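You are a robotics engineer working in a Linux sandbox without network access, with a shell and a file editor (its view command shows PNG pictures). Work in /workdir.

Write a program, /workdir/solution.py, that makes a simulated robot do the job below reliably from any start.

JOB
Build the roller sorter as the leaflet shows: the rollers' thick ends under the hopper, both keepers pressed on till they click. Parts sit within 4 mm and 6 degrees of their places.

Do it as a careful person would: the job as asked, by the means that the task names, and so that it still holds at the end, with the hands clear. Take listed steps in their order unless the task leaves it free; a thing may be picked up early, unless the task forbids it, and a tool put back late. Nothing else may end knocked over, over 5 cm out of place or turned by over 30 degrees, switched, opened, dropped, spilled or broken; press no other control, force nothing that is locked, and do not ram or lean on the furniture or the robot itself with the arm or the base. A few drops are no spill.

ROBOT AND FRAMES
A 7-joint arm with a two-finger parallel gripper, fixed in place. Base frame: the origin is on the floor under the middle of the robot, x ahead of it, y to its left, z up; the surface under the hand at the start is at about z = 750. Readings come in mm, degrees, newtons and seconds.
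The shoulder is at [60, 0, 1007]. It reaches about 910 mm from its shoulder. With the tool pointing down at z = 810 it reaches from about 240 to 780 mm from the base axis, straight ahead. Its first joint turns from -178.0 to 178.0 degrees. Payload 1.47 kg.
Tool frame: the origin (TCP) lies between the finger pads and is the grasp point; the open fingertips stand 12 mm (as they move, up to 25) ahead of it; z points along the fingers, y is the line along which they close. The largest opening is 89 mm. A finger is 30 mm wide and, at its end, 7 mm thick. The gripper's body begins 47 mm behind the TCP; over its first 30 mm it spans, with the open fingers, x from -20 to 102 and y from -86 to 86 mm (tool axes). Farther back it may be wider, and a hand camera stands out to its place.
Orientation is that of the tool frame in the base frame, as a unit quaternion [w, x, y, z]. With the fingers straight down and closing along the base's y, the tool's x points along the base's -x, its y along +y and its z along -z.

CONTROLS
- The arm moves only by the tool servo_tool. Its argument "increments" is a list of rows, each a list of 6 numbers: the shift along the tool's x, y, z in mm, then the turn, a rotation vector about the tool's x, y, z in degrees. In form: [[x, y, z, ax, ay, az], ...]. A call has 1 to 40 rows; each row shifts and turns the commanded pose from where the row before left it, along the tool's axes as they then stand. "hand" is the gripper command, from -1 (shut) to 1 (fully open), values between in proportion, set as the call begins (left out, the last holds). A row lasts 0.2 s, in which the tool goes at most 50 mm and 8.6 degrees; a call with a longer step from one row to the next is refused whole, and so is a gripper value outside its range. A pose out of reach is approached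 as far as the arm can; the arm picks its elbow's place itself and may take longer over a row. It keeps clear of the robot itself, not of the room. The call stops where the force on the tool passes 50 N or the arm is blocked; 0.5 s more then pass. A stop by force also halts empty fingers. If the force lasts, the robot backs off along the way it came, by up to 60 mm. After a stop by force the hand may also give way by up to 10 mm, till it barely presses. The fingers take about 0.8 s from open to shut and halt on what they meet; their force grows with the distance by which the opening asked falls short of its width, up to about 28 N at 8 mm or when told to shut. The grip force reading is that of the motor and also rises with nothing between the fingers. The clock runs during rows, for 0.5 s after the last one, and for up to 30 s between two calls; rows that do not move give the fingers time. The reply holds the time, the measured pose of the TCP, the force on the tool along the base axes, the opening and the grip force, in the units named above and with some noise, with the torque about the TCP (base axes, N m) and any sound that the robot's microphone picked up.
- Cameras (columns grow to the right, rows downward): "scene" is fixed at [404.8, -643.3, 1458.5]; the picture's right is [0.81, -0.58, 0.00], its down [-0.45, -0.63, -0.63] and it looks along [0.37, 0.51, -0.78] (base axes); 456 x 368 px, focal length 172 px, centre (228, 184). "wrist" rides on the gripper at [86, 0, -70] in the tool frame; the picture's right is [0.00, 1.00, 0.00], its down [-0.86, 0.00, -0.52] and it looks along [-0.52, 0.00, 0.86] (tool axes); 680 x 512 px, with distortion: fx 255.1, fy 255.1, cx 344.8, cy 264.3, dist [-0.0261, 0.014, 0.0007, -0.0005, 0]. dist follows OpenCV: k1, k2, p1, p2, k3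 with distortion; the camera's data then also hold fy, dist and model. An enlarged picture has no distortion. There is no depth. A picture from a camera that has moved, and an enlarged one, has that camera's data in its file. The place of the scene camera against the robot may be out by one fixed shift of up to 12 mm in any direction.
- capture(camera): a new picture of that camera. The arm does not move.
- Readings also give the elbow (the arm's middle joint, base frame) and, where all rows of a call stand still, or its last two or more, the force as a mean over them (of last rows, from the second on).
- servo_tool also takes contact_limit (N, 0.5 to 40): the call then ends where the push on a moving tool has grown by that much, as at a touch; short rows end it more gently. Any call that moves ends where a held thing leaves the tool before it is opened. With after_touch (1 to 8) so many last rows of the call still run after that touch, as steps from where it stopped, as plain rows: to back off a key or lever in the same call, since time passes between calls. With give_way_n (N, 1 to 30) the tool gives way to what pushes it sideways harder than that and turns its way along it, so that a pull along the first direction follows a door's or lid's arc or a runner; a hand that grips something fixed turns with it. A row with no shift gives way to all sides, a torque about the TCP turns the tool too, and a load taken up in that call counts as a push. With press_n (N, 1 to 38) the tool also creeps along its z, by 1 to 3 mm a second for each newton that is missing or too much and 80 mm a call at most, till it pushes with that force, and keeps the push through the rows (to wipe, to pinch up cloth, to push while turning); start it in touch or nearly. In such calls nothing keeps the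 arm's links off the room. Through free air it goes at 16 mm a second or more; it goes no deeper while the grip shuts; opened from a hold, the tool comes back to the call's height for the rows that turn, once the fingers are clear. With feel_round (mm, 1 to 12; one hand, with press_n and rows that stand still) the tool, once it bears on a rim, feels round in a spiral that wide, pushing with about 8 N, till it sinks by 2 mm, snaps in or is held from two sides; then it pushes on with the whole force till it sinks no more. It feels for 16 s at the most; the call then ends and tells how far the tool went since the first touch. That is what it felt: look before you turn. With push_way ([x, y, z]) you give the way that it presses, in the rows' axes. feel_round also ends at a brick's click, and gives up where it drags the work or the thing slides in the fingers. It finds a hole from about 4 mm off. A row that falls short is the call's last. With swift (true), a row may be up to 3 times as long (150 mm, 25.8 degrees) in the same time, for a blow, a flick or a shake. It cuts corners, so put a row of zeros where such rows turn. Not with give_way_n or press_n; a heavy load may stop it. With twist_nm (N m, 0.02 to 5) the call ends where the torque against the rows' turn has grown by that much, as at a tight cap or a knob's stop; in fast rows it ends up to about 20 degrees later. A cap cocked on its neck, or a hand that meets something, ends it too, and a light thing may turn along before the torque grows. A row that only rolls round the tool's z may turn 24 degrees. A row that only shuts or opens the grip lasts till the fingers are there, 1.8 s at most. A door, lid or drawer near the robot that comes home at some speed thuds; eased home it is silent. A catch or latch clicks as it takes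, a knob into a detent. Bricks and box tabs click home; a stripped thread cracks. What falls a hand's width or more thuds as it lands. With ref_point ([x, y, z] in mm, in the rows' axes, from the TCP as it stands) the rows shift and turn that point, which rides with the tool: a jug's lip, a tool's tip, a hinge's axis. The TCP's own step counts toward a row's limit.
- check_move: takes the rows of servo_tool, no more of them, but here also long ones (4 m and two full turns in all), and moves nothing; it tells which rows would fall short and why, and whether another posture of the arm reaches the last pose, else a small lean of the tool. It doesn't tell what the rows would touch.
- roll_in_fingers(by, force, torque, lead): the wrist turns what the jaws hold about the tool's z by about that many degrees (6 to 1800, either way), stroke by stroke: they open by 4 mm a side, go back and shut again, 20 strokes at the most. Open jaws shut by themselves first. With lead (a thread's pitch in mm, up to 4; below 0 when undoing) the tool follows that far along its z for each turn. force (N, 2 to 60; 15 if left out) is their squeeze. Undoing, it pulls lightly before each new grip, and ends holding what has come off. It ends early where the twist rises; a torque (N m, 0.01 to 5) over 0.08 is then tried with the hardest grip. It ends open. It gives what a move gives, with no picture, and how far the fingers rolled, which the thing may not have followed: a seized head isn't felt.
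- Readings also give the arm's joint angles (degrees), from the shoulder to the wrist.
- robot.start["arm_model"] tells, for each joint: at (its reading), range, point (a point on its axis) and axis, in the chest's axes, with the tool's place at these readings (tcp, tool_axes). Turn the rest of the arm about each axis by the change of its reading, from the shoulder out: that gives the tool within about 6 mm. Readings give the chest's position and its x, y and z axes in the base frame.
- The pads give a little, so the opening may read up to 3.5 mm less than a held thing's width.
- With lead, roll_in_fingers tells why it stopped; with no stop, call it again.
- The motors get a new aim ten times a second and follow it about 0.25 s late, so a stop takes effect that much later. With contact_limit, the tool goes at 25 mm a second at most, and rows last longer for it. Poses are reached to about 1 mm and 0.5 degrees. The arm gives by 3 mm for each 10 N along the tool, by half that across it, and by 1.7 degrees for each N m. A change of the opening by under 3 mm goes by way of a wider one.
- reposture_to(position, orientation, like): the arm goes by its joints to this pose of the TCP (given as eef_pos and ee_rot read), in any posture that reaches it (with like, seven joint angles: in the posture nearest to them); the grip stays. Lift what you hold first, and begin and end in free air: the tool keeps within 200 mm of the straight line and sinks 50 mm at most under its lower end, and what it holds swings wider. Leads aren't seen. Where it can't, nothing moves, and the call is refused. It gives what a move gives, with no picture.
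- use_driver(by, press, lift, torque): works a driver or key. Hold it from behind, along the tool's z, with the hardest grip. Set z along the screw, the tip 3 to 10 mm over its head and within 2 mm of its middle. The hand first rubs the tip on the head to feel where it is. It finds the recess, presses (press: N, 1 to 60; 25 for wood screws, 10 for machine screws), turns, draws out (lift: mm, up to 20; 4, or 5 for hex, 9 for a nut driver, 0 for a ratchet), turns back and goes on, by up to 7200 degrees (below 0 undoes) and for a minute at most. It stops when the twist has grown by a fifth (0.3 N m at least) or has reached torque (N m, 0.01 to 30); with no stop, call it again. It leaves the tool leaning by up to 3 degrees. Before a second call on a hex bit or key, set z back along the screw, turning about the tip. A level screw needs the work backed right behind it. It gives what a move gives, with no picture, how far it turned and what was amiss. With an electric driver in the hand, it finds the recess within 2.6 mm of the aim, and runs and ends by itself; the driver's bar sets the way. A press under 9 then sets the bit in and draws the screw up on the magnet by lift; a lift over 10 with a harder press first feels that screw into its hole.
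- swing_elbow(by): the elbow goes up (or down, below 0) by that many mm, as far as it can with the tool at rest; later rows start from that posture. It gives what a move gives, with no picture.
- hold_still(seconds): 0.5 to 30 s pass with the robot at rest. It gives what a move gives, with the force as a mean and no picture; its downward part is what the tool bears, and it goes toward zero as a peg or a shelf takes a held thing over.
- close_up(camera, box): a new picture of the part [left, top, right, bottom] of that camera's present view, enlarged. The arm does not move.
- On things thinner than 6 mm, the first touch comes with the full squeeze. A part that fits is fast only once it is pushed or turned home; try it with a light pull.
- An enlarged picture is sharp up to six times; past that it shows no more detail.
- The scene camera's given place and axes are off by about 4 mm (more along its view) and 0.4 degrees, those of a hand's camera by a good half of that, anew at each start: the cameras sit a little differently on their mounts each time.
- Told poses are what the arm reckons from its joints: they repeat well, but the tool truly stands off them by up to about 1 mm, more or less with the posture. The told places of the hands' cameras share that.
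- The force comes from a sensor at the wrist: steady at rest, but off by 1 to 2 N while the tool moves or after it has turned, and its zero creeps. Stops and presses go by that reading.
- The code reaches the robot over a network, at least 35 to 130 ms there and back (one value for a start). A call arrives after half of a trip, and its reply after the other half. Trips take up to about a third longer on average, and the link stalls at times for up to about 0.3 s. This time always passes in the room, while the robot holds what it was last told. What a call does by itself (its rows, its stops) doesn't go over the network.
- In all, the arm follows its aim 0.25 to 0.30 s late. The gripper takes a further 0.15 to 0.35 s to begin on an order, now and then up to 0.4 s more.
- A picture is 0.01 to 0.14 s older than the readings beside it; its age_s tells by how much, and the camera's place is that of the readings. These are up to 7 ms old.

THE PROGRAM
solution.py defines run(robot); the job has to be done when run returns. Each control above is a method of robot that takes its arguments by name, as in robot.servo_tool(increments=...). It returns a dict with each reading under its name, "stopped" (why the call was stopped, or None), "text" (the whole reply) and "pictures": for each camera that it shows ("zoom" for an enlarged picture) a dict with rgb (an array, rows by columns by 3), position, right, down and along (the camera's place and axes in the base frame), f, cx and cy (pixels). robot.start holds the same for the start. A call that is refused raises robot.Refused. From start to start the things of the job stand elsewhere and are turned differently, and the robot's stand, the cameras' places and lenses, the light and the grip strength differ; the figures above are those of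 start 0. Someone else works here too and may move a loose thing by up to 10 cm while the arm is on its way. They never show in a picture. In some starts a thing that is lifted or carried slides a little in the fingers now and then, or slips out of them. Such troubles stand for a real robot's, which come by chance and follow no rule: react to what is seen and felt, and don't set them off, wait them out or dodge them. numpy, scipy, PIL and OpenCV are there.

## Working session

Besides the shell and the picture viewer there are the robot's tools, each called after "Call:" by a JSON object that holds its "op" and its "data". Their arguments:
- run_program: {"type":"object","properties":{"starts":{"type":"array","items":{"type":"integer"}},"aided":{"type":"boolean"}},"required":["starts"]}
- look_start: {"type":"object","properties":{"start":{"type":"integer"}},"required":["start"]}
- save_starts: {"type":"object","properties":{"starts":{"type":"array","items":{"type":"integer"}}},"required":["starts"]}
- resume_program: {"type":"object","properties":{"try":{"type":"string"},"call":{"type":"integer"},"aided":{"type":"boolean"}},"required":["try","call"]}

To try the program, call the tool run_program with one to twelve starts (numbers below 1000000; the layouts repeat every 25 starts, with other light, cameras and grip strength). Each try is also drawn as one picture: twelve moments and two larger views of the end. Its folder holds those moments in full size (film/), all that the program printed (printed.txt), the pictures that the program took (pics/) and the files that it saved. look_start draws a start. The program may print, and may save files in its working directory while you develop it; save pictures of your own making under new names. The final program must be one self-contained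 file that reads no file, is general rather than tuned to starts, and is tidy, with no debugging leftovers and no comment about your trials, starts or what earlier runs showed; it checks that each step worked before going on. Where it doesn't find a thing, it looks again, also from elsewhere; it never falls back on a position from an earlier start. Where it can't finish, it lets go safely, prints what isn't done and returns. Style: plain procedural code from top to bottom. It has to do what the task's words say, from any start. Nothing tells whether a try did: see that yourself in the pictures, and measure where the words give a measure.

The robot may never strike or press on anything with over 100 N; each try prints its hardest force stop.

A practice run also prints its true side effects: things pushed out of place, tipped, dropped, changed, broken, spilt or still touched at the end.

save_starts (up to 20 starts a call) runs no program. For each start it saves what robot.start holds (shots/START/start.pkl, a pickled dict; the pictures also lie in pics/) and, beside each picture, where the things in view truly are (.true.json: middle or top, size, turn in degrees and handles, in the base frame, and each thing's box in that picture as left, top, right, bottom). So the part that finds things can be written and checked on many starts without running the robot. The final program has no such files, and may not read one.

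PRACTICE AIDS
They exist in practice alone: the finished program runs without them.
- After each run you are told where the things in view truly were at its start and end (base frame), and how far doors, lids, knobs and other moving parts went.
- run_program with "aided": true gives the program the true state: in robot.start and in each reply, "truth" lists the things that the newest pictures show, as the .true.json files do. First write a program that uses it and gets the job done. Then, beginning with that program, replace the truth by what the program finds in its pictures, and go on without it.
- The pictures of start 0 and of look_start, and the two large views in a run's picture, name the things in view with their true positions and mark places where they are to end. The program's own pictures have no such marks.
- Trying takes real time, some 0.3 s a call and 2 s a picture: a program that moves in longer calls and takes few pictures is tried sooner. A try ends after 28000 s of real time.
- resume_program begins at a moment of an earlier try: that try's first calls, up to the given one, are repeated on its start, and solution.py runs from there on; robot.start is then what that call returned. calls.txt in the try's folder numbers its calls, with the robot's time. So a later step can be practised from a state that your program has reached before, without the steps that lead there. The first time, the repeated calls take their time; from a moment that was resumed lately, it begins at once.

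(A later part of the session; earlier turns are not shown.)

```bash
cd /workdir; cat dev/p3_see.py
```

```text
# ---------------------------------------------------------------- pictures

def view_of(picture):
    """A picture without distortion, with its camera's pose and the hand that stands in it."""
    rgb = np.ascontiguousarray(picture["rgb"], np.uint8)
    focal, centre = np.array([picture["f"], picture.get("fy", picture["f"])]), np.array([picture["cx"], picture["cy"]])
    if picture.get("dist") is not None:
        lens = np.array([[focal[0], 0, centre[0]], [0, focal[1], centre[1]], [0, 0, 1]])
        rgb = cv2.undistort(rgb, lens, np.array(picture["dist"], float))
    told = pose_from_axes(picture["position"], [picture["right"], picture["down"], picture["along"]])
    image = cv2.GaussianBlur(rgb.astype(np.float32), (0, 0), 0.8)
    return {"image": image, "focal": focal, "centre": centre, "told": told, "camera": told @ STATE["mount"],
            "size": np.array(rgb.shape[1::-1]), "grain": float(np.median(slopes(image)[0])),
            "hand": {"shape": hand_body(STATE["gap"], False), "pose": STATE["tool"]}}


def take():
    """A picture of the wrist camera."""
    STATE["wide"] = view_of(STATE["robot"].capture(camera="wrist")["pictures"]["wrist"])
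    return STATE["wide"]


def take_close(points):
    """An enlarged picture that shows these points."""
    wide = dict(STATE["wide"], camera=STATE["tool"] @ inverse(STATE["wide"]["hand"]["pose"]) @ STATE["wide"]["camera"])
    pixels = np.clip(project(wide, points), 0, wide["size"])
    low, high = pixels.min(axis=0), pixels.max(axis=0)
    half = wide["size"] / 2 * np.clip(((high - low + 10) / wide["size"]).max(), 1 / 6, 0.95)
    middle = np.clip((low + high) / 2, half, wide["size"] - half)
    box = [int(round(value)) for value in np.r_[middle - half, middle + half]]
    return view_of(STATE["robot"].close_up(camera="wrist", box=box)["pictures"]["zoom"])


def slopes(image):
    """How steeply the colour changes at each pixel, and in which direction."""
    dx, dy = (cv2.Sobel(image, cv2.CV_32F, *order, scale=1 / 8) for order in [(1, 0), (0, 1)])
    xx, yy, xy = (dx * dx).sum(axis=2), (dy * dy).sum(axis=2), (dx * dy).sum(axis=2)
    return np.sqrt(xx + yy), np.arctan2(2 * xy, xx - yy) / 2


def project(view, points):
    local = (np.asarray(points) - view["camera"][:3, 3]) @ view["camera"][:3, :3]
    return local[..., :2] / np.maximum(local[..., 2:], 1.0) * view["focal"] + view["centre"]


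def rays_of(view, pixels):
    flat = (np.asarray(pixels, float) - view["centre"]) / view["focal"]
    return np.concatenate([flat, np.ones_like(flat[..., :1])], axis=-1) @ view["camera"][:3, :3].T


def at_height(view, pixels, height):
    """Where the pixels' rays come down to this height."""
    eye, rays = view["camera"][:3, 3], rays_of(view, pixels)
    return eye + rays * (height - eye[2]) / np.minimum(rays[..., 2:], -0.01)


def in_picture(view, pixels, border=3):
    return ((pixels >= border) & (pixels <= view["size"] - 1 - border)).all(axis=-1)


def sample(layer, pixels):
    """The layer's values at the nearest pixels."""
    return layer[np.clip(np.rint(pixels[..., 1]).astype(int), 0, layer.shape[0] - 1),
                 np.clip(np.rint(pixels[..., 0]).astype(int), 0, layer.shape[1] - 1)]


def hidden(points, eye, things, margin=-0.1):
    """Which of the points the things, grown by the margin, hide from the eye."""
    out = np.zeros(len(points), bool)
    for thing in things:
        shape, back = thing["shape"], inverse(thing["pose"])
        local = carry(back, points)
        rays = carry(back, eye) - local
        nearest = np.clip(((shape["middle"] - local) * rays).sum(axis=1) / (rays ** 2).sum(axis=1), 0, 1)
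        passing = np.linalg.norm(local + nearest[:, None] * rays - shape["middle"], axis=1)
        near = np.flatnonzero(passing < shape["radius"] + max(margin, 0))
        for planes in shape["planes"] if len(near) else []:
            rate = planes[:, :3] @ rays[near].T + 1e-9
            crossing = (margin - planes[:, :3] @ local[near].T - planes[:, 3:]) / rate
            out[near] |= np.where(rate < 0, crossing, 0).max(axis=0, initial=0) < np.where(rate > 0, crossing, 1).min(axis=0)
    return out


def covered(view, things, margin):
    """A mask of the pixels in which these things, grown by the margin, stand."""
    mask = np.zeros(view["size"][::-1], np.uint8)
    for thing in things:
        for corners in thing["shape"]["solids"]:
            points = carry(thing["pose"], corners)
            ahead = (points - view["camera"][:3, 3]) @ view["camera"][:3, 2]
            if ahead.min() > 10:
                outline = cv2.convexHull(np.rint(project(view, points)).astype(np.int32))
                cv2.fillConvexPoly(mask, outline, 1)
                cv2.polylines(mask, [outline], True, 1, 1 + int(2 * margin * view["focal"][0] / ahead.mean()))
    return mask > 0


def hand_mask(view):
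    """A mask of the pixels in which the hand stands."""
    if "hand mask" not in view:
        columns, rows = view["size"] // 6
        pixels = (np.indices((rows, columns)).reshape(2, -1).T[:, ::-1] + 0.5) * view["size"] / [columns, rows] - 0.5
        eye = view["camera"][:3, 3]
        mask = hidden(eye + 300 * rays_of(view, pixels), eye, [view["hand"]], 1.5).reshape(rows, columns)
        view["hand mask"] = cv2.resize(mask.astype(np.float32), tuple(view["size"])) > 0.3
    return view["hand mask"]


def colour_mask(view, kind):
    """The pixels that have this kind's colour. Greens and teal are told apart by the bench's own hue."""
    if "hsv" not in view:
        view["hsv"] = cv2.split(cv2.cvtColor(cv2.GaussianBlur(view["image"], (0, 0), 0.7) / 255, cv2.COLOR_RGB2HSV))
    if kind not in view:
        hue, saturation, value = view["hsv"]
        hue_from, hue_to, saturation_from, saturation_to, darkest = COLOURS[kind]
        hue = hue - STATE["bench hue"] * (kind in ("bench", "green cup", "bed"))
        view[kind] = (((hue - hue_from) % 360 <= hue_to - hue_from) & (saturation >= saturation_from)
                      & (saturation <= saturation_to) & (value >= darkest))
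    return view[kind]


def learn_bench_hue(view):
    hue, saturation, _ = cv2.cvtColor(view["image"] / 255, cv2.COLOR_RGB2HSV).transpose(2, 0, 1)
    STATE["bench hue"] = float(np.median(hue[(saturation > 0.35) & (abs(hue - 160) < 35)]))


COLOURS = {     # hue from and to, saturation from and to, least brightness
    "bench": (-25, 22, 0.2, 1, 0.06), "bed": (13, 48, 0.35, 1, 0.2), "green cup": (-60, -13, 0.4, 1, 0.12),
    "red cup": (-20, 15, 0.5, 1, 0.12), "yellow cup": (30, 62, 0.5, 1, 0.25), "keeper": (14, 48, 0.4, 1, 0.55),
    "bearing": (15, 62, 0.4, 1, 0.14), "rest": (18, 55, 0.25, 0.8, 0.25), "hopper": (200, 245, 0.45, 1, 0.12),
    "frame": (0, 360, 0, 0.3, 0.36), "roller": (0, 360, 0, 0.3, 0.33)}


# ---------------------------------------------------------------- fitting shapes to pictures

def new_thing(kind, frame):
    return {"kind": kind, "shape": SHAPES[kind], "pose": frame}


def middle_of(thing):
    return carry(thing["pose"], thing["shape"]["middle"])


def corners_of(thing):
    return carry(thing["pose"], thing["shape"]["corners"])


def others(*things):
    return [other for other in THINGS if not any(other is thing for thing in things)]


def shown_edges(thing, eye, blockers):
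    """The thing's edge points that show toward the eye, with their directions and their shares of length."""
    shape, frame = thing["shape"], thing["pose"]
    to_eye = carry(inverse(frame), eye) - shape["edges"]
    one, two = ((faces * to_eye).sum(axis=1) > 0 for faces in (shape["one"], shape["two"]))
    shown = np.flatnonzero(np.where(shape["rounded"], one != two, one | two))
    lifted = carry(frame, shape["edges"][shown] + 2.0 * Z * shape["on_loop"][shown, None])
    shown = shown[~hidden(lifted, eye, [thing] + blockers)]
    return carry(frame, shape["edges"][shown]), shape["along"][shown] @ frame[:3, :3].T, shape["share"][shown]


def seen_edges(view, group, blockers):
    """The edge points of a group of things that the picture should show."""
    eye = view["camera"][:3, 3]
    edges = [shown_edges(thing, eye, blockers + [one for one in group if one is not thing]) for thing in group]
    points, along, share = (np.concatenate(column) for column in zip(*edges))
    seen = in_picture(view, project(view, points)) & ~hidden(points, eye, [view["hand"]], 1.8)
    return points[seen], along[seen], share[seen]


def upper_faces(thing, eye):
    """Points on the faces that look up and toward the eye: they show the thing's own colour."""
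    points, normals = carry(thing["pose"], thing["shape"]["skin"]), thing["shape"]["normals"] @ thing["pose"][:3, :3].T
    return points[(normals[:, 2] > 0.6) & (((eye - points) * normals).sum(axis=1) > 0)]


def edge_offsets(view, points, along, window):
    """For each edge point: its normal in the picture, the way to the best edge along it, and how sure that is."""
    pixels = project(view, points)
    tangents = project(view, points + 0.1 * along) - pixels
    tangents /= np.linalg.norm(tangents, axis=1)[:, None] + 1e-12
    normals = tangents[:, ::-1] * [-1, 1]
    steps = np.arange(-np.ceil(window) - 1.5, np.ceil(window) + 1.6, 0.5)
    profile = 0
    for aside in (-2, 0, 2):
        spots = (pixels[:, None] + steps[:, None] * normals[:, None] + aside * tangents[:, None]).astype(np.float32)
        profile = profile + cv2.remap(view["image"], spots, None, cv2.INTER_LINEAR, borderMode=cv2.BORDER_REPLICATE)
    slope, steps = np.linalg.norm(profile[:, 2:] - profile[:, :-2], axis=2) / 3, steps[2:-2]
    before, here, after = slope[:, :-2], slope[:, 1:-1], slope[:, 2:]
    merit = ((here > before) & (here >= after)) * np.sqrt(here) * np.exp(-(steps / window) ** 2)
    best = np.arange(len(points)), merit.argmax(axis=1)
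    bend = np.minimum(before[best] - 2 * here[best] + after[best], -1e-6)
    offsets = steps[best[1]] + np.clip(0.25 * (before[best] - after[best]) / bend, -0.5, 0.5)
    return normals, offsets, (merit[best] > 0) * np.clip(here[best] / (1.5 * view["grain"] + 0.5) - 0.7, 0, 1)


def fit(view, group, blockers, slack, start=3.0, axes=None):
    """Moves a rigid group of things till its edges lie on the picture's; gives the share of them that does.

    slack: how far it may be off in the six freedoms of axes (upright ones through its middle if left out).
    start: how far, in mm, an edge is first sought.
    """
    axes = pose(middle_of(group[0])) if axes is None else axes
    eye, turn = view["camera"][:3, 3], view["camera"][:3, :3]
    scale = view["focal"][0] / max((middle_of(group[0]) - eye) @ turn[:, 2], 60.0)
    last = np.clip(0.3 * scale, 1.5, 2.5)
    total, support = np.zeros(6), 0.0
    for turn_number, window in enumerate(np.r_[np.geomspace(max(start * scale, last), last, 7), last]):
        if turn_number % 3 == 0:
            points, along, share = seen_edges(view, group, blockers)
        if len(points) < 12:
            return 0.0
        normals, offsets, sure = edge_offsets(view, points, along, window)
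        support = float(share @ (sure * (abs(offsets) < 0.7 * last)) / share.sum())
        local = (points - eye) @ turn
        across = np.c_[normals, -(normals * local[:, :2]).sum(axis=1) / local[:, 2]] @ turn.T @ axes[:3, :3]
        rows = np.c_[across, np.radians(np.cross(carry(inverse(axes), points), across))]
        pixel = local[:, 2] / view["focal"][0]
        weights = share * sure / (1 + (2.5 * offsets / window) ** 2) / (0.1 + 0.15 * window * pixel) ** 2
        weights *= 60 / max(share.sum(), 60)
        prior = 1 / np.asarray(slack, float) ** 2
        step = np.linalg.solve(rows.T * weights @ rows + np.diag(prior), rows.T @ (weights * offsets * pixel) - prior * total)
        total += step
        change = axes @ pose(step[:3], step[3:]) @ inverse(axes)
        points, along = carry(change, points), along @ change[:3, :3].T
        for thing in group:
            thing["pose"] = change @ thing["pose"]
    return support


def colour_cover(view, thing, blockers):
    """The share of the thing's upper faces that has its colour, and the share of them that is in sight."""
    eye = view["camera"][:3, 3]
    upper = upper_faces(thing, eye)
    upper = upper[~hidden(upper, eye, [thing])]
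    pixels = project(view, upper)
    pixels = pixels[in_picture(view, pixels) & ~hidden(upper, eye, blockers + [view["hand"]])]
    if len(pixels) < 8:
        return 0.0, 0.0
    return float(sample(grown(colour_mask(view, thing["kind"]), 1), pixels).mean()), len(pixels) / len(upper)


def grown(mask, by):
    return cv2.dilate(mask.astype(np.uint8), cv2.getStructuringElement(cv2.MORPH_ELLIPSE, (2 * by + 1,) * 2)) > 0


def cues(view, kind, near, reach, blockers):
    """For a rough search near a point: a small cut-out view, its edges by direction, colour and open pixels."""
    radius = SHAPES[kind]["radius"]
    around = project(view, near + (radius + reach) * grid((-1, 1), (-1, 1), (-1, 1)))
    low = np.clip(around.min(axis=0), 0, view["size"] - 40).astype(int)
    high = np.clip(around.max(axis=0), low + 40, view["size"]).astype(int)
    across = view["focal"][0] * radius / norm(near - view["camera"][:3, 3])
    size = np.rint((high - low) * np.clip(max(60, 0.8 * radius) / across, 0.2, 1)).astype(int)
    shrink = size / (high - low)
    small = {"camera": view["camera"], "size": size, "focal": view["focal"] * shrink,
             "centre": (view["centre"] - low + 0.5) * shrink - 0.5}
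    image, colour, taken = (
        cv2.resize(layer[low[1]:high[1], low[0]:high[0]].astype(np.float32), tuple(size), interpolation=cv2.INTER_AREA)
        for layer in (view["image"], colour_mask(view, kind), hand_mask(view) | covered(view, blockers, 0)))
    steep, angle = slopes(image)
    strong = np.clip((steep - np.median(steep)) / (2 * np.median(steep) + 4), 0, 1)
    strong *= (steep / (cv2.dilate(steep, np.ones((3, 3))) + 1e-6)) ** 2
    edges = np.dstack([strong * np.exp(2.5 * (np.cos(2 * angle - k * np.pi / 4) - 1)) for k in range(8)])
    free = 1 - taken
    free[[0, -1]] = free[:, [0, -1]] = 0
    return small, edges, colour, free


def rough_scores(small, edges, colour, free, thing, changes, dice):
    """How well the thing agrees with the edges and the colour after each of many changes of pose."""
    eye = small["camera"][:3, 3]
    points, along, share = shown_edges(thing, eye, [])
    few = dice.permutation(len(points))[:140]
    spots = np.vstack([points[few], (points + along)[few], dice.permutation(upper_faces(thing, eye))[:60]])
    to_camera = (inverse(small["camera"]) @ changes)[:, :3].transpose(1, 0, 2).reshape(-1, 4)
    x, y, z = (to_camera @ np.c_[spots, np.ones(len(spots))].T).astype(np.float32).reshape(3, len(changes), -1)
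    columns, rows = (part / np.maximum(z, 1) * float(small["focal"][k]) + float(small["centre"][k] + 0.5)
                     for k, part in enumerate((x, y)))
    width, height = small["size"]
    cells = np.clip(rows, 0, height - 1).astype(int) * width + np.clip(columns, 0, width - 1).astype(int)
    counted, count = free.take(cells), len(few)
    across, down = (part[:, count:2 * count] - part[:, :count] for part in (columns, rows))
    direction = (np.arctan2(across, -down) * (8 / np.pi) + 8.5).astype(int) & 7
    on_edges = (counted[:, :count] * edges.take(8 * cells[:, :count] + direction)) @ share[few]
    on_edges /= 0.7 * counted[:, :count] @ share[few] + 0.3 * share[few].sum() + 1e-6
    on_colour = (counted * colour.take(cells))[:, 2 * count:].sum(axis=1) / (counted[:, 2 * count:].sum(axis=1) + 2)
    return (0.05 + on_edges) * (0.1 + on_colour)


def scatter(spread, count, dice):
    """Random changes of pose within the spread, after a first one that changes nothing."""
    draws = np.vstack([np.zeros(6), dice.uniform(-1, 1, (count - 1, 6)) * spread])
    changes = np.tile(np.eye(4), (count, 1, 1))
    changes[:, :3, :3], changes[:, :3, 3] = Rotation.from_rotvec(np.radians(draws[:, 3:])).as_matrix(), draws[:, :3]
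    return changes


def anneal(hints, kind, guesses, spread, axes, rounds):
    """Scatters poses ever more finely round each guess, dropping the worse guesses; gives the rest, best first."""
    small, edges, colour, free = hints
    shape, dice, spread = SHAPES[kind], np.random.default_rng(0), np.array(spread, float)
    scale = small["focal"][0] / norm(carry(guesses[0], shape["middle"]) - small["camera"][:3, 3])

    def applied(changes, guess):
        about = pose(carry(guess, shape["middle"])) if axes is None else axes
        return about @ changes @ inverse(about)

    if len(guesses) < 4:
        guesses = [change @ guess for guess in guesses for change in applied(scatter(spread, 12 // len(guesses), dice), guess)]
        spread = spread * 0.5
    for number in range(rounds):
        blur = np.clip(0.1 * scale * max(spread[:3].max(), np.radians(spread[3:].max()) * shape["radius"]), 0.8, 4)
        soft = cv2.GaussianBlur(cv2.dilate(edges, np.ones((2 * int(blur * 0.7) + 1,) * 2)), (0, 0), blur * 0.7)
        changes, rated = scatter(spread, 250, dice), []
        for guess in guesses:
            tried = applied(changes, guess)
            scores = rough_scores(small, soft, colour, free, new_thing(kind, guess), tried, np.random.default_rng(number))
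            rated.append((scores.max(), tried[scores.argmax()] @ guess))
        rated.sort(key=lambda entry: -entry[0])
        guesses, spread = [frame for _, frame in rated[:max(4, len(rated) * 2 // 3)]], spread * 0.55
    return guesses[:4]


def look_alikes(kind, frame):
    """Poses that show nearly the same edges: turned by quarters, and long things shifted lengthwise."""
    middle = carry(frame, SHAPES[kind]["middle"])
    shifts = span(100, 10) if kind == "roller" else [0]
    turns = {"roller": (0, 180), "bed": (0, 180), "hopper": (0, 90, 180, 270)}.get(kind, (0, 90))
    return [moved(frame, shift * frame[:3, 0], turn * Z, middle) for turn in turns for shift in shifts]


def match_of(view, thing, blockers, slack, start, axes=None):
    """Fits the thing, and rates from 0 to 1 how well its edges and its colour then agree with the picture."""
    support = fit(view, [thing], blockers, slack, start, axes)
    return support * min(1.0, colour_cover(view, thing, blockers)[0] / 0.75)


def search(view, kind, guesses, spread, blockers, slack, axes=None):
    """Seeks a thing round each guessed pose; gives the best one and its match.

    spread: how far it may be off in the six freedoms of axes (upright ones through its middle if left out).
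    """
    near = carry(guesses[0], SHAPES[kind]["middle"])
    hints = cues(view, kind, near, 1.5 * max(spread[:3]), blockers)
    pixel = norm(near - view["camera"][:3, 3]) / hints[0]["focal"][0]
    poses = anneal(hints, kind, guesses, spread, axes, 6)
    if axes is None:
        turn = np.degrees(5 * pixel / SHAPES[kind]["radius"])
        alikes = [alike for frame in poses[:2] for alike in look_alikes(kind, frame)]
        poses = poses[:2] + anneal(hints, kind, alikes, [5 * pixel, 5 * pixel, 0, 0, 0, turn], None, 4)
    things = [new_thing(kind, frame) for frame in poses + [guesses[0]]]
    matches = [match_of(view, thing, blockers, slack, 2 * pixel, axes) for thing in things]
    return things[int(np.argmax(matches))], max(matches)


ON_BENCH = (10, 10, 0.3, 0.05, 0.05, 10)
```

```bash
cd /workdir; cat dev/p4_find.py; cat dev/p5_plan.py
```

```text
# ---------------------------------------------------------------- finding things

def of_kind(kind):
    return [thing for thing in THINGS if thing["kind"] == kind]


def forget(thing):
    THINGS[:] = others(thing)


def resting_poses(kind, fallen):
    """How a thing of this kind stands on the bench, or may lie there after a fall."""
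    if kind == "roller":
        return [pose([0, 0, STATE["bench"] + height]) for height in ([24.0, 16.0] if fallen else [24.0])]
    turns = [0 * X]
    if fallen and kind not in ("bed", "rest"):
        turns += [180 * X, 90 * X, 90 * Y] + ([-90 * X] if kind == "hopper" else [])
    poses = [pose(turn=turn) for turn in turns]
    return [moved(frame, Z * (STATE["bench"] - carry(frame, SHAPES[kind]["corners"])[:, 2].min())) for frame in poses]


def blobs(view, kind):
    """The middle pixels of unexplained patches on the bench that have this kind's colour, largest first."""
    known = covered(view, THINGS, 4.0) | hand_mask(view)
    mask = cv2.morphologyEx((colour_mask(view, kind) & ~known).astype(np.uint8), cv2.MORPH_OPEN, np.ones((3, 3)))
    count, labels = cv2.connectedComponents(grown(mask, 3).astype(np.uint8))
    plain = colour_mask(view, "bench") | known
    radius, found = SHAPES[kind]["radius"], []
    for label in range(1, count):
        pixels = np.argwhere((labels == label) & (mask > 0))[:, ::-1]
        middle = pixels.mean(axis=0)
        place = at_height(view, middle, STATE["bench"] + 20)
        pixel = (place - view["camera"][:3, 3]) @ view["camera"][:3, 2] / view["focal"][0]
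        area = len(pixels) * pixel ** 2
        round_it = project(view, place + grid(span(1.5 * radius + 20, 8), span(1.5 * radius + 20, 8), [0]))
        steep = view["camera"][2, 3] - place[2] > 0.9 * norm((place - view["camera"][:3, 3])[:2])
        on_bench = 200 < norm(place[:2]) < 1050 and sample(plain, round_it).mean() > 0.3
        if steep and on_bench and 0.1 < area / radius ** 2 < 5:
            found.append((area, middle))
    return [middle for _, middle in sorted(found, key=lambda entry: -entry[0])]


def guesses_at(view, kind, pixel, fallen):
    """Resting poses, turned all round, whose middles would show at this pixel."""
    guesses = []
    for frame in resting_poses(kind, fallen):
        middle = carry(frame, SHAPES[kind]["middle"])
        shift = (at_height(view, pixel, middle[2] + 0.5 * (middle[2] - STATE["bench"])) - middle) * [1, 1, 0]
        whole = kind in ("bed", "hopper", "roller") or abs(frame[2, 2]) < 0.5
        guesses += [moved(frame, shift, Z * turn, middle) for turn in range(0, 360 if whole else 180, 30)]
    return guesses


def overlaps(thing, things):
    """Whether a good part of the thing would lie inside the others."""
    points = carry(thing["pose"], thing["shape"]["skin"] - 3 * thing["shape"]["normals"])
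    return any((depth_in(other, points) < 0).mean() > 0.1 for other in things)


def depth_in(thing, points):
    """How far each point lies outside the thing, at the least."""
    local = carry(inverse(thing["pose"]), points)
    return np.min([depth_outside(planes, local) for planes in thing["shape"]["planes"]], axis=0)


def discover(view, fallen=False):
    """Seeks the things that are still missing in this picture, and checks each one in an enlarged picture."""
    for kind, count in COUNTS.items():
        radius, tried = SHAPES[kind]["radius"], []
        while len(of_kind(kind)) < count and len(tried) < 8:
            fresh = [pixel for pixel in blobs(view, kind) if all(norm(pixel - old) > 3 for old in tried)]
            if not fresh:
                break
            tried.append(fresh[0])
            rough, match = search(view, kind, guesses_at(view, kind, fresh[0], fallen),
                                  [0.6 * radius, 0.6 * radius, 0, 0, 0, 20], THINGS, ROUGHLY_ON_BENCH)
            if match < 0.35 or colour_cover(view, rough, THINGS)[1] < 0.6:
                continue
            close = take_close(middle_of(rough) + 1.3 * (corners_of(rough) - middle_of(rough)))
            guesses = guesses_at(close, kind, project(close, middle_of(rough)), fallen) if radius < 100 else []
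            thing, match = search(close, kind, [rough["pose"]] + guesses, [8, 8, 0, 0, 0, 20], THINGS, ROUGHLY_ON_BENCH)
            note("found", kind, match, thing, close)
            if match > SURE and not overlaps(thing, THINGS):
                THINGS.append(dict(thing, view=close))


def paper_mask(view):
    """The pixels of large white sheets, with what is printed on them."""
    _, saturation, value = view["hsv"]
    white = (saturation < 0.25) & (value > 0.5) & ~covered(view, THINGS, 5.0) & ~hand_mask(view)
    white = cv2.morphologyEx(white.astype(np.uint8), cv2.MORPH_OPEN, np.ones((5, 5)))
    sheets = np.zeros_like(white)
    for outline in cv2.findContours(grown(white, 2).astype(np.uint8), cv2.RETR_EXTERNAL, cv2.CHAIN_APPROX_SIMPLE)[0]:
        if cv2.contourArea(outline) > 0.003 * white.size:
            cv2.fillConvexPoly(sheets, cv2.convexHull(outline), 1)
    return sheets > 0


def carve(views, masks, height, lean):
    """Columns of points on the bench that fall in the masks from every view; and the feet that are seen bare."""
    levels = np.arange(6, height, 12)
    points = grid(np.arange(120, 1100, 10), span(750, 10), levels)
    points += np.outer(points[:, 2], lean * X) + STATE["bench"] * Z
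    filled, empty = np.zeros(len(points), bool), np.zeros(len(points), bool)
    for view, mask in zip(views, masks):
        pixels = project(view, points)
        seen = in_picture(view, pixels, 8) & ~sample(covered(view, THINGS, 6.0) | grown(hand_mask(view), 4), pixels)
        filled |= seen & sample(mask, pixels)
        empty |= seen & ~sample(mask, pixels)
    standing = np.cumprod((filled & ~empty).reshape(-1, len(levels)), axis=1).ravel() > 0
    return points[standing], points[::len(levels)][empty[::len(levels)]]


def map_clutter(views):
    """Maps what else stands about: strange things up to a hand's height, and tall leaflets that lean away."""
    strange = [cv2.medianBlur(colour_mask(view, "bench").astype(np.uint8), 5) == 0 for view in views]
    low, STATE["bare"] = carve(views, strange, 60, 0.0)
    STATE["clutter"] = np.vstack([low, carve(views, [paper_mask(view) for view in views], 280, 0.33)[0]])


def calibrate(sightings):
    """Finds how the camera really sits on the hand, from the bed as it showed in several views."""
    bed = of_kind("bed")[0]
    corners = bed["shape"]["corners"]

    def misfit(values):
        mount, placed = pose(values[:3], values[3:6]), moved(bed["pose"], values[6:9], values[9:])
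        gaps = [carry(told @ mount @ seen, corners) - carry(placed, corners) for told, seen in sightings]
        return np.r_[np.ravel(gaps) / 2.5, values[:3] / 3, values[3:6] / 0.3,
                     (placed[2, 3] - BENCH_HEIGHT) / 2.0, placed[2, :2] / 0.002]

    values = least_squares(misfit, np.zeros(12), loss="soft_l1").x
    STATE["mount"], bed["pose"] = pose(values[:3], values[3:6]), moved(bed["pose"], values[6:9], values[9:])
    STATE["bench"] = bed["pose"][2, 3]
    note("mount", values[:6], STATE["bench"], np.abs(misfit(values)[:-9]).mean() * 2.5)


COUNTS = {"bed": 1, "roller": 2, "rest": 1, "red cup": 1, "green cup": 1, "yellow cup": 1, "hopper": 1,
          "keeper": 2, "frame": 2, "bearing": 4}
BENCH_HEIGHT = 750.0
SURE = 0.55                                     # a match above this is the thing itself
ROUGHLY_ON_BENCH = (10, 10, 1.0, 0.2, 0.2, 10)


# ---------------------------------------------------------------- planning

PINCHES = {     # closing axis, width, the point between the pads, and a cost that ranks them
    "cup": [(X, 54, (0, 0, 30), 0), (Y, 52, (0, 0, 30), 0)],
    "frame": [(X, 20, (0, 0, 60), 0), (X, 20, (0, 0, 40), 1.5), (Y, 84, (0, 0, 66), 2), (Y, 84, (0, 0, 44), 2.5)],
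    "bearing": [(X, 32, (0, 0, 11), 0), (Y, 28, (0, 0, 11), 0.5)],
    "roller": [(Y, 29, (-16, 0, 2), 0)],
    "keeper": [(Y, 84, (0, 0, 10), 0.3), (X, 20, (0, 0, 10), 0), (Z, 12, (0, 0, 6), 0)],
    "hopper": [(X, 26, (0, 56, 16), 0), (X, 54, (0, 0, 36), 1.5), (Y, 54, (0, 0, 40), 2)]}


def grips_of(kind):
    """Ways to hold a part: the tool's pose in the part's frame, the width held and a cost."""
    if kind not in GRIPS:
        GRIPS[kind], skin = [], SHAPES[kind]["skin"]
        for axis, width, point, cost in PINCHES[kind.split()[-1]]:
            face = skin[abs((skin - point) @ axis - width / 2) < 0.5]
            ahead, tip, found = -Z if axis[2] == 0 else X, fingertip(width), []
            for side, angle, aside, back in grid((1, -1), range(0, 360, 15), (0, 8, -8), (0, 2, 5, 9, 13)):
                straight = pose_from_axes(point, [np.cross(side * axis, ahead), side * axis, ahead])
                tool = straight @ pose(turn=angle * Y) @ pose([aside, 0, 8 - tip - back])
                x, _, z = carry(inverse(tool), face).T
                touched = ((abs(x) < 15) & (z < tip - 1.5) & (z > tip - 32)).sum()
                found.append((tool, touched, cost + 0.05 * abs(aside) + 0.05 * back))
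            most = max(touched for _, touched, _ in found)
            GRIPS[kind] += [{"tool": tool, "width": width, "cost": cost + 1 - touched / most}
                            for tool, touched, cost in found if touched > 0.2 * most]
    return GRIPS[kind]


def skins(things):
    return np.vstack([np.zeros((0, 3))] + [carry(thing["pose"], thing["shape"]["skin"]) for thing in things])


def clearance(body, frame, points, enough):
    """How far the body keeps from the points, up to what is enough."""
    local, least = frame[:3, :3].T @ points.T - (frame[:3, 3] @ frame[:3, :3])[:, None], enough
    local = in_box(local, body["boxes"][:, 0].min(axis=0) - least, body["boxes"][:, 1].max(axis=0) + least)
    for (low, high), planes in zip(body["boxes"], body["planes"]) if local.size else []:
        least = depth_outside(planes, in_box(local, low - least, high + least).T).min(initial=least)
    return least


def in_box(columns, low, high):
    x, y, z = columns
    return columns[:, (z < high[2]) & (z > low[2]) & (x < high[0]) & (x > low[0]) & (y < high[1]) & (y > low[1])]


def within(points, place, reach):
    return points[np.linalg.norm(points[:, :2] - place[:2], axis=1) < reach]


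def raised(frame, by):
    return moved(frame, by * Z)


def lean_of(tool):
    return np.degrees(np.arccos(np.clip(-tool[2, 2], -1, 1)))


def opening(width, to_pick):
    """The opening with which the fingers come to a part of this width, or leave it."""
    return min(FULL_GAP, width + (12 if to_pick else 5))


def station(kind, frame, things, to_pick, hover):
    """A pose at which a part is picked up or set down, with what stands round it."""
    place = frame[:3, 3]
    return {"pose": frame, "to pick": to_pick, "hover": hover, "rated": {}, "postures": {},
            "own": carry(frame, SHAPES[kind]["skin"]), "things": within(skins(things), place, 260),
            "clutter": within(STATE["clutter"], place, 260)}


def rate(stop, grip):
    """What it costs to use this grip at a station: the hand must fit there and the arm must reach."""
    if id(grip) not in stop["rated"]:
        stop["rated"][id(grip)] = np.inf
        tool = stop["pose"] @ grip["tool"]
        shut, spread = hand_body(grip["width"]), hand_body(opening(grip["width"], stop["to pick"]))
        if carry(tool, shut["corners"])[:, 2].min() < STATE["bench"] + 1.5 or not in_reach(raised(tool, stop["hover"])):
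            return np.inf
        room = 8.0
        for height in (0, 30):
            if room < 0.3 or clearance(spread, raised(tool, height), stop["own"], 1.0) < 1.0:
                return np.inf
            room = clearance(spread, raised(tool, height), stop["things"], room)
        room = clearance(shut, tool, stop["things"], room)
        key = tuple(np.rint(np.r_[tool[:3, 3] / 25, 10 * tool[:3, 1], 10 * tool[:3, 2]]))
        if room >= 0.3 and key not in stop["postures"]:
            stop["postures"][key] = postures([raised(tool, stop["hover"]), tool])
        if room < 0.3 or stop["postures"][key] is None:
            return np.inf
        joints = stop["postures"][key][0]
        crowded = 15 - clearance(spread, tool, stop["clutter"], 15)
        stop["rated"][id(grip)] = 3 * (1 - room / 8) ** 2 + 0.25 * crowded + abs(joints[2]) / 40 + abs(joints[6]) / 400
    return stop["rated"][id(grip)]


def best_transfer(kind, source, targets, banned=()):
    """The cheapest grip that serves at the source and at one of the targets: (cost, grip, target), or None."""
    options = []
    for target in targets:
        for grip in grips_of(kind):
            axes = [stop["pose"][2, :3] @ grip["tool"][:3, :3] for stop in (source, target)]
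            if all(abs(up[1]) < 0.35 and up[2] < -0.45 for up in axes) and id(grip) not in banned:
                leans = [np.degrees(np.arccos(min(1.0, -up[2]))) for up in axes]
                options.append((grip["cost"] + (leans[0] + 1.5 * leans[1]) / 30, grip, target))
    best = (np.inf, None, None)
    for cost, grip, target in sorted(options, key=lambda option: option[0]):
        if cost >= best[0]:
            break
        cost += rate(target, grip)
        if cost < best[0] and cost + rate(source, grip) < best[0]:
            best = (cost + rate(source, grip), grip, target)
    return best if best[1] else None


def free_spots(thing, near):
    """Places on the bare bench, in easy reach and near a point, with room for the thing and the fingers."""
    bare = STATE["bare"]
    taken = cKDTree(np.vstack([skins(others(thing)), STATE["clutter"]])[:, :2])
    room = np.minimum(taken.query(bare[:, :2])[0] - thing["shape"]["radius"], 70)
    reach = np.linalg.norm(bare[:, :2] - STATE["arm"]["points"][0, :2], axis=1)
    cost = np.linalg.norm((bare - near)[:, :2], axis=1) - 6 * room + 3 * np.maximum(abs(reach - 480) - 90, 0)
    cost[(room < 12) | (reach > 660) | (reach < 260)] = np.inf
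    spots = []
    while len(spots) < 3 and np.isfinite(cost.min()):
        spots.append(bare[cost.argmin()])
        cost[np.linalg.norm(bare - spots[-1], axis=1) < 90] = np.inf
    return spots


def plan(thing, seats, banned):
    """The next transfer on a part's way to one of the seat poses: (grip, pose, whether that is a seat), or None.

    Where no one grip serves both where it lies and at its seat, it is set down in between, up to three times.
    """
    kind, things = thing["kind"], others(thing)
    source = station(kind, thing["pose"], things, True, PICK_HOVER)
    goals = [station(kind, seat, things, False, SEATING[kind.split()[-1]] + 25) for seat in seats]
    direct = best_transfer(kind, source, goals, banned)
    if direct and direct[0] < 7:
        return direct[1], direct[2]["pose"], True
    for spot in free_spots(thing, seats[0][:3, 3]):
        bearing = np.degrees(np.arctan2(spot[1], spot[0] - STATE["arm"]["points"][0, 0]))
        rests = resting_poses(kind, True)[-1:] if kind == "roller" else resting_poses(kind, thing["pose"][2, 2] < 0.8)
        stops = []
        for rest, turn in itertools.product(rests, range(0, 360, 45)):
            middle = carry(rest, thing["shape"]["middle"])
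            stops.append(station(kind, moved(rest, (spot - middle) * [1, 1, 0], (bearing + turn) * Z, middle), things, True, 50))
        ahead, paid = goals, {id(goal): 0.0 for goal in goals}
        for _ in range(3):
            steps = [(stop, best_transfer(kind, stop, ahead)) for stop in stops if id(stop) not in paid]
            paid.update({id(stop): step[0] + paid[id(step[2])] for stop, step in steps if step})
            ahead = sorted((stop for stop, step in steps if step), key=lambda stop: paid[id(stop)])[:8]
            firsts = [step for step in (best_transfer(kind, source, [stop], banned) for stop in ahead) if step]
            if firsts:
                cost, grip, stop = min(firsts, key=lambda step: step[0] + paid[id(step[2])])
                if direct and direct[0] < cost + paid[id(stop)] + 2:
                    return direct[1], direct[2]["pose"], True
                return grip, stop["pose"], False
    return (direct[1], direct[2]["pose"], True) if direct else None


def way_is_clear(start, end, points):
    """Whether hand and load keep clear of the points while the joints go straight from start to end."""
    held = STATE["held"]
    for share in np.linspace(0, 1, int(abs(end - start).max() / 3) + 3):
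        tool = arm_at(start + share * (end - start))[0]
        bodies = [(hand_body(STATE["gap"]), tool)] + ([(held["shape"], tool @ STATE["in hand"])] if held else [])
        for body, frame in bodies:
            low = carry(frame, body["corners"])[:, 2].min() < STATE["bench"] + 20
            if low or clearance(body, frame, within(points, frame[:3, 3], 330), 18) < 18:
                return False
    return True


def posture_like(tool, joints):
    """The posture for this pose that keeps the elbow as it is at these joint angles."""
    there, points, _ = arm_at(joints)
    return solve_arm(tool, joints, side_of(there) @ (points[3] - points[0])) if in_reach(tool) else None


def travel(goal, then=None):
    """Goes to a pose through free air: straight up, across by the joints, straight down. Tells whether it got there.

    then: a pose to be reached from there without a change of posture.
    """
    found = postures([goal] + ([] if then is None else [then]))
    if found is None:
        return False
    points = np.vstack([skins(others(STATE["held"])), STATE["clutter"]])
    start, routes = STATE["aim"], []
    for height in STATE["bench"] + np.array([0, 110, 150, 190, 230, 280, 330]):
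        ends = [raised(tool, max(0, height - tool[2, 3])) for tool in (start, goal)]
        joints = [posture_like(ends[0], STATE["joints"]), posture_like(ends[1], found[0])]
        if joints[0] is not None and joints[1] is not None:
            routes.append([(ends[0], joints[0]), (ends[1], joints[1])])
    middle = overlook(np.degrees(np.arctan2(*(start + goal)[1::-1, 3])), 430, 300, 0)
    routes += [[route[0], (middle, postures([middle])[0]), route[1]] for route in routes[::-1]]
    clear = (route for route in routes if all(way_is_clear(a[1], b[1], points) for a, b in zip(route, route[1:])))
    route = next(clear, routes[len(routes) // 2] if routes else None)
    if route is None:
        return False
    note("travel", len(route), route[0][0][2, 3], route[-1][0][2, 3], route[-1][1])
    if not is_at(route[0][0]):
        move(route[0][0])
    for tool, joints in route[1:]:
        if still_held():
            reposture(tool, joints)
    if still_held() and is_at(route[-1][0], 8) and not is_at(goal, 1.5):
        move(goal)
    return is_at(goal, 8)


def overlook(bearing, reach, height, lean):
    """A tool pose at this bearing and reach from the shoulder and this height over the bench, leaning outward."""
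    outward = pose(turn=bearing * Z) @ pose([reach, 0, STATE["bench"] + height], -lean * Y) @ pose(turn=180 * X)
    return moved(outward, STATE["arm"]["points"][0] * [1, 1, 0])


def still_held():
    """Whether the fingers are still stopped by what they took, if they took anything."""
    return STATE["held"] is None or STATE["gap"] > STATE["width"] - 6


GRIPS = {}
PICK_HOVER = 65.0
SEATING = {"cup": 12.0, "frame": 12.0, "bearing": 20.0, "roller": 12.0, "keeper": 11.0, "hopper": 31.0}
```

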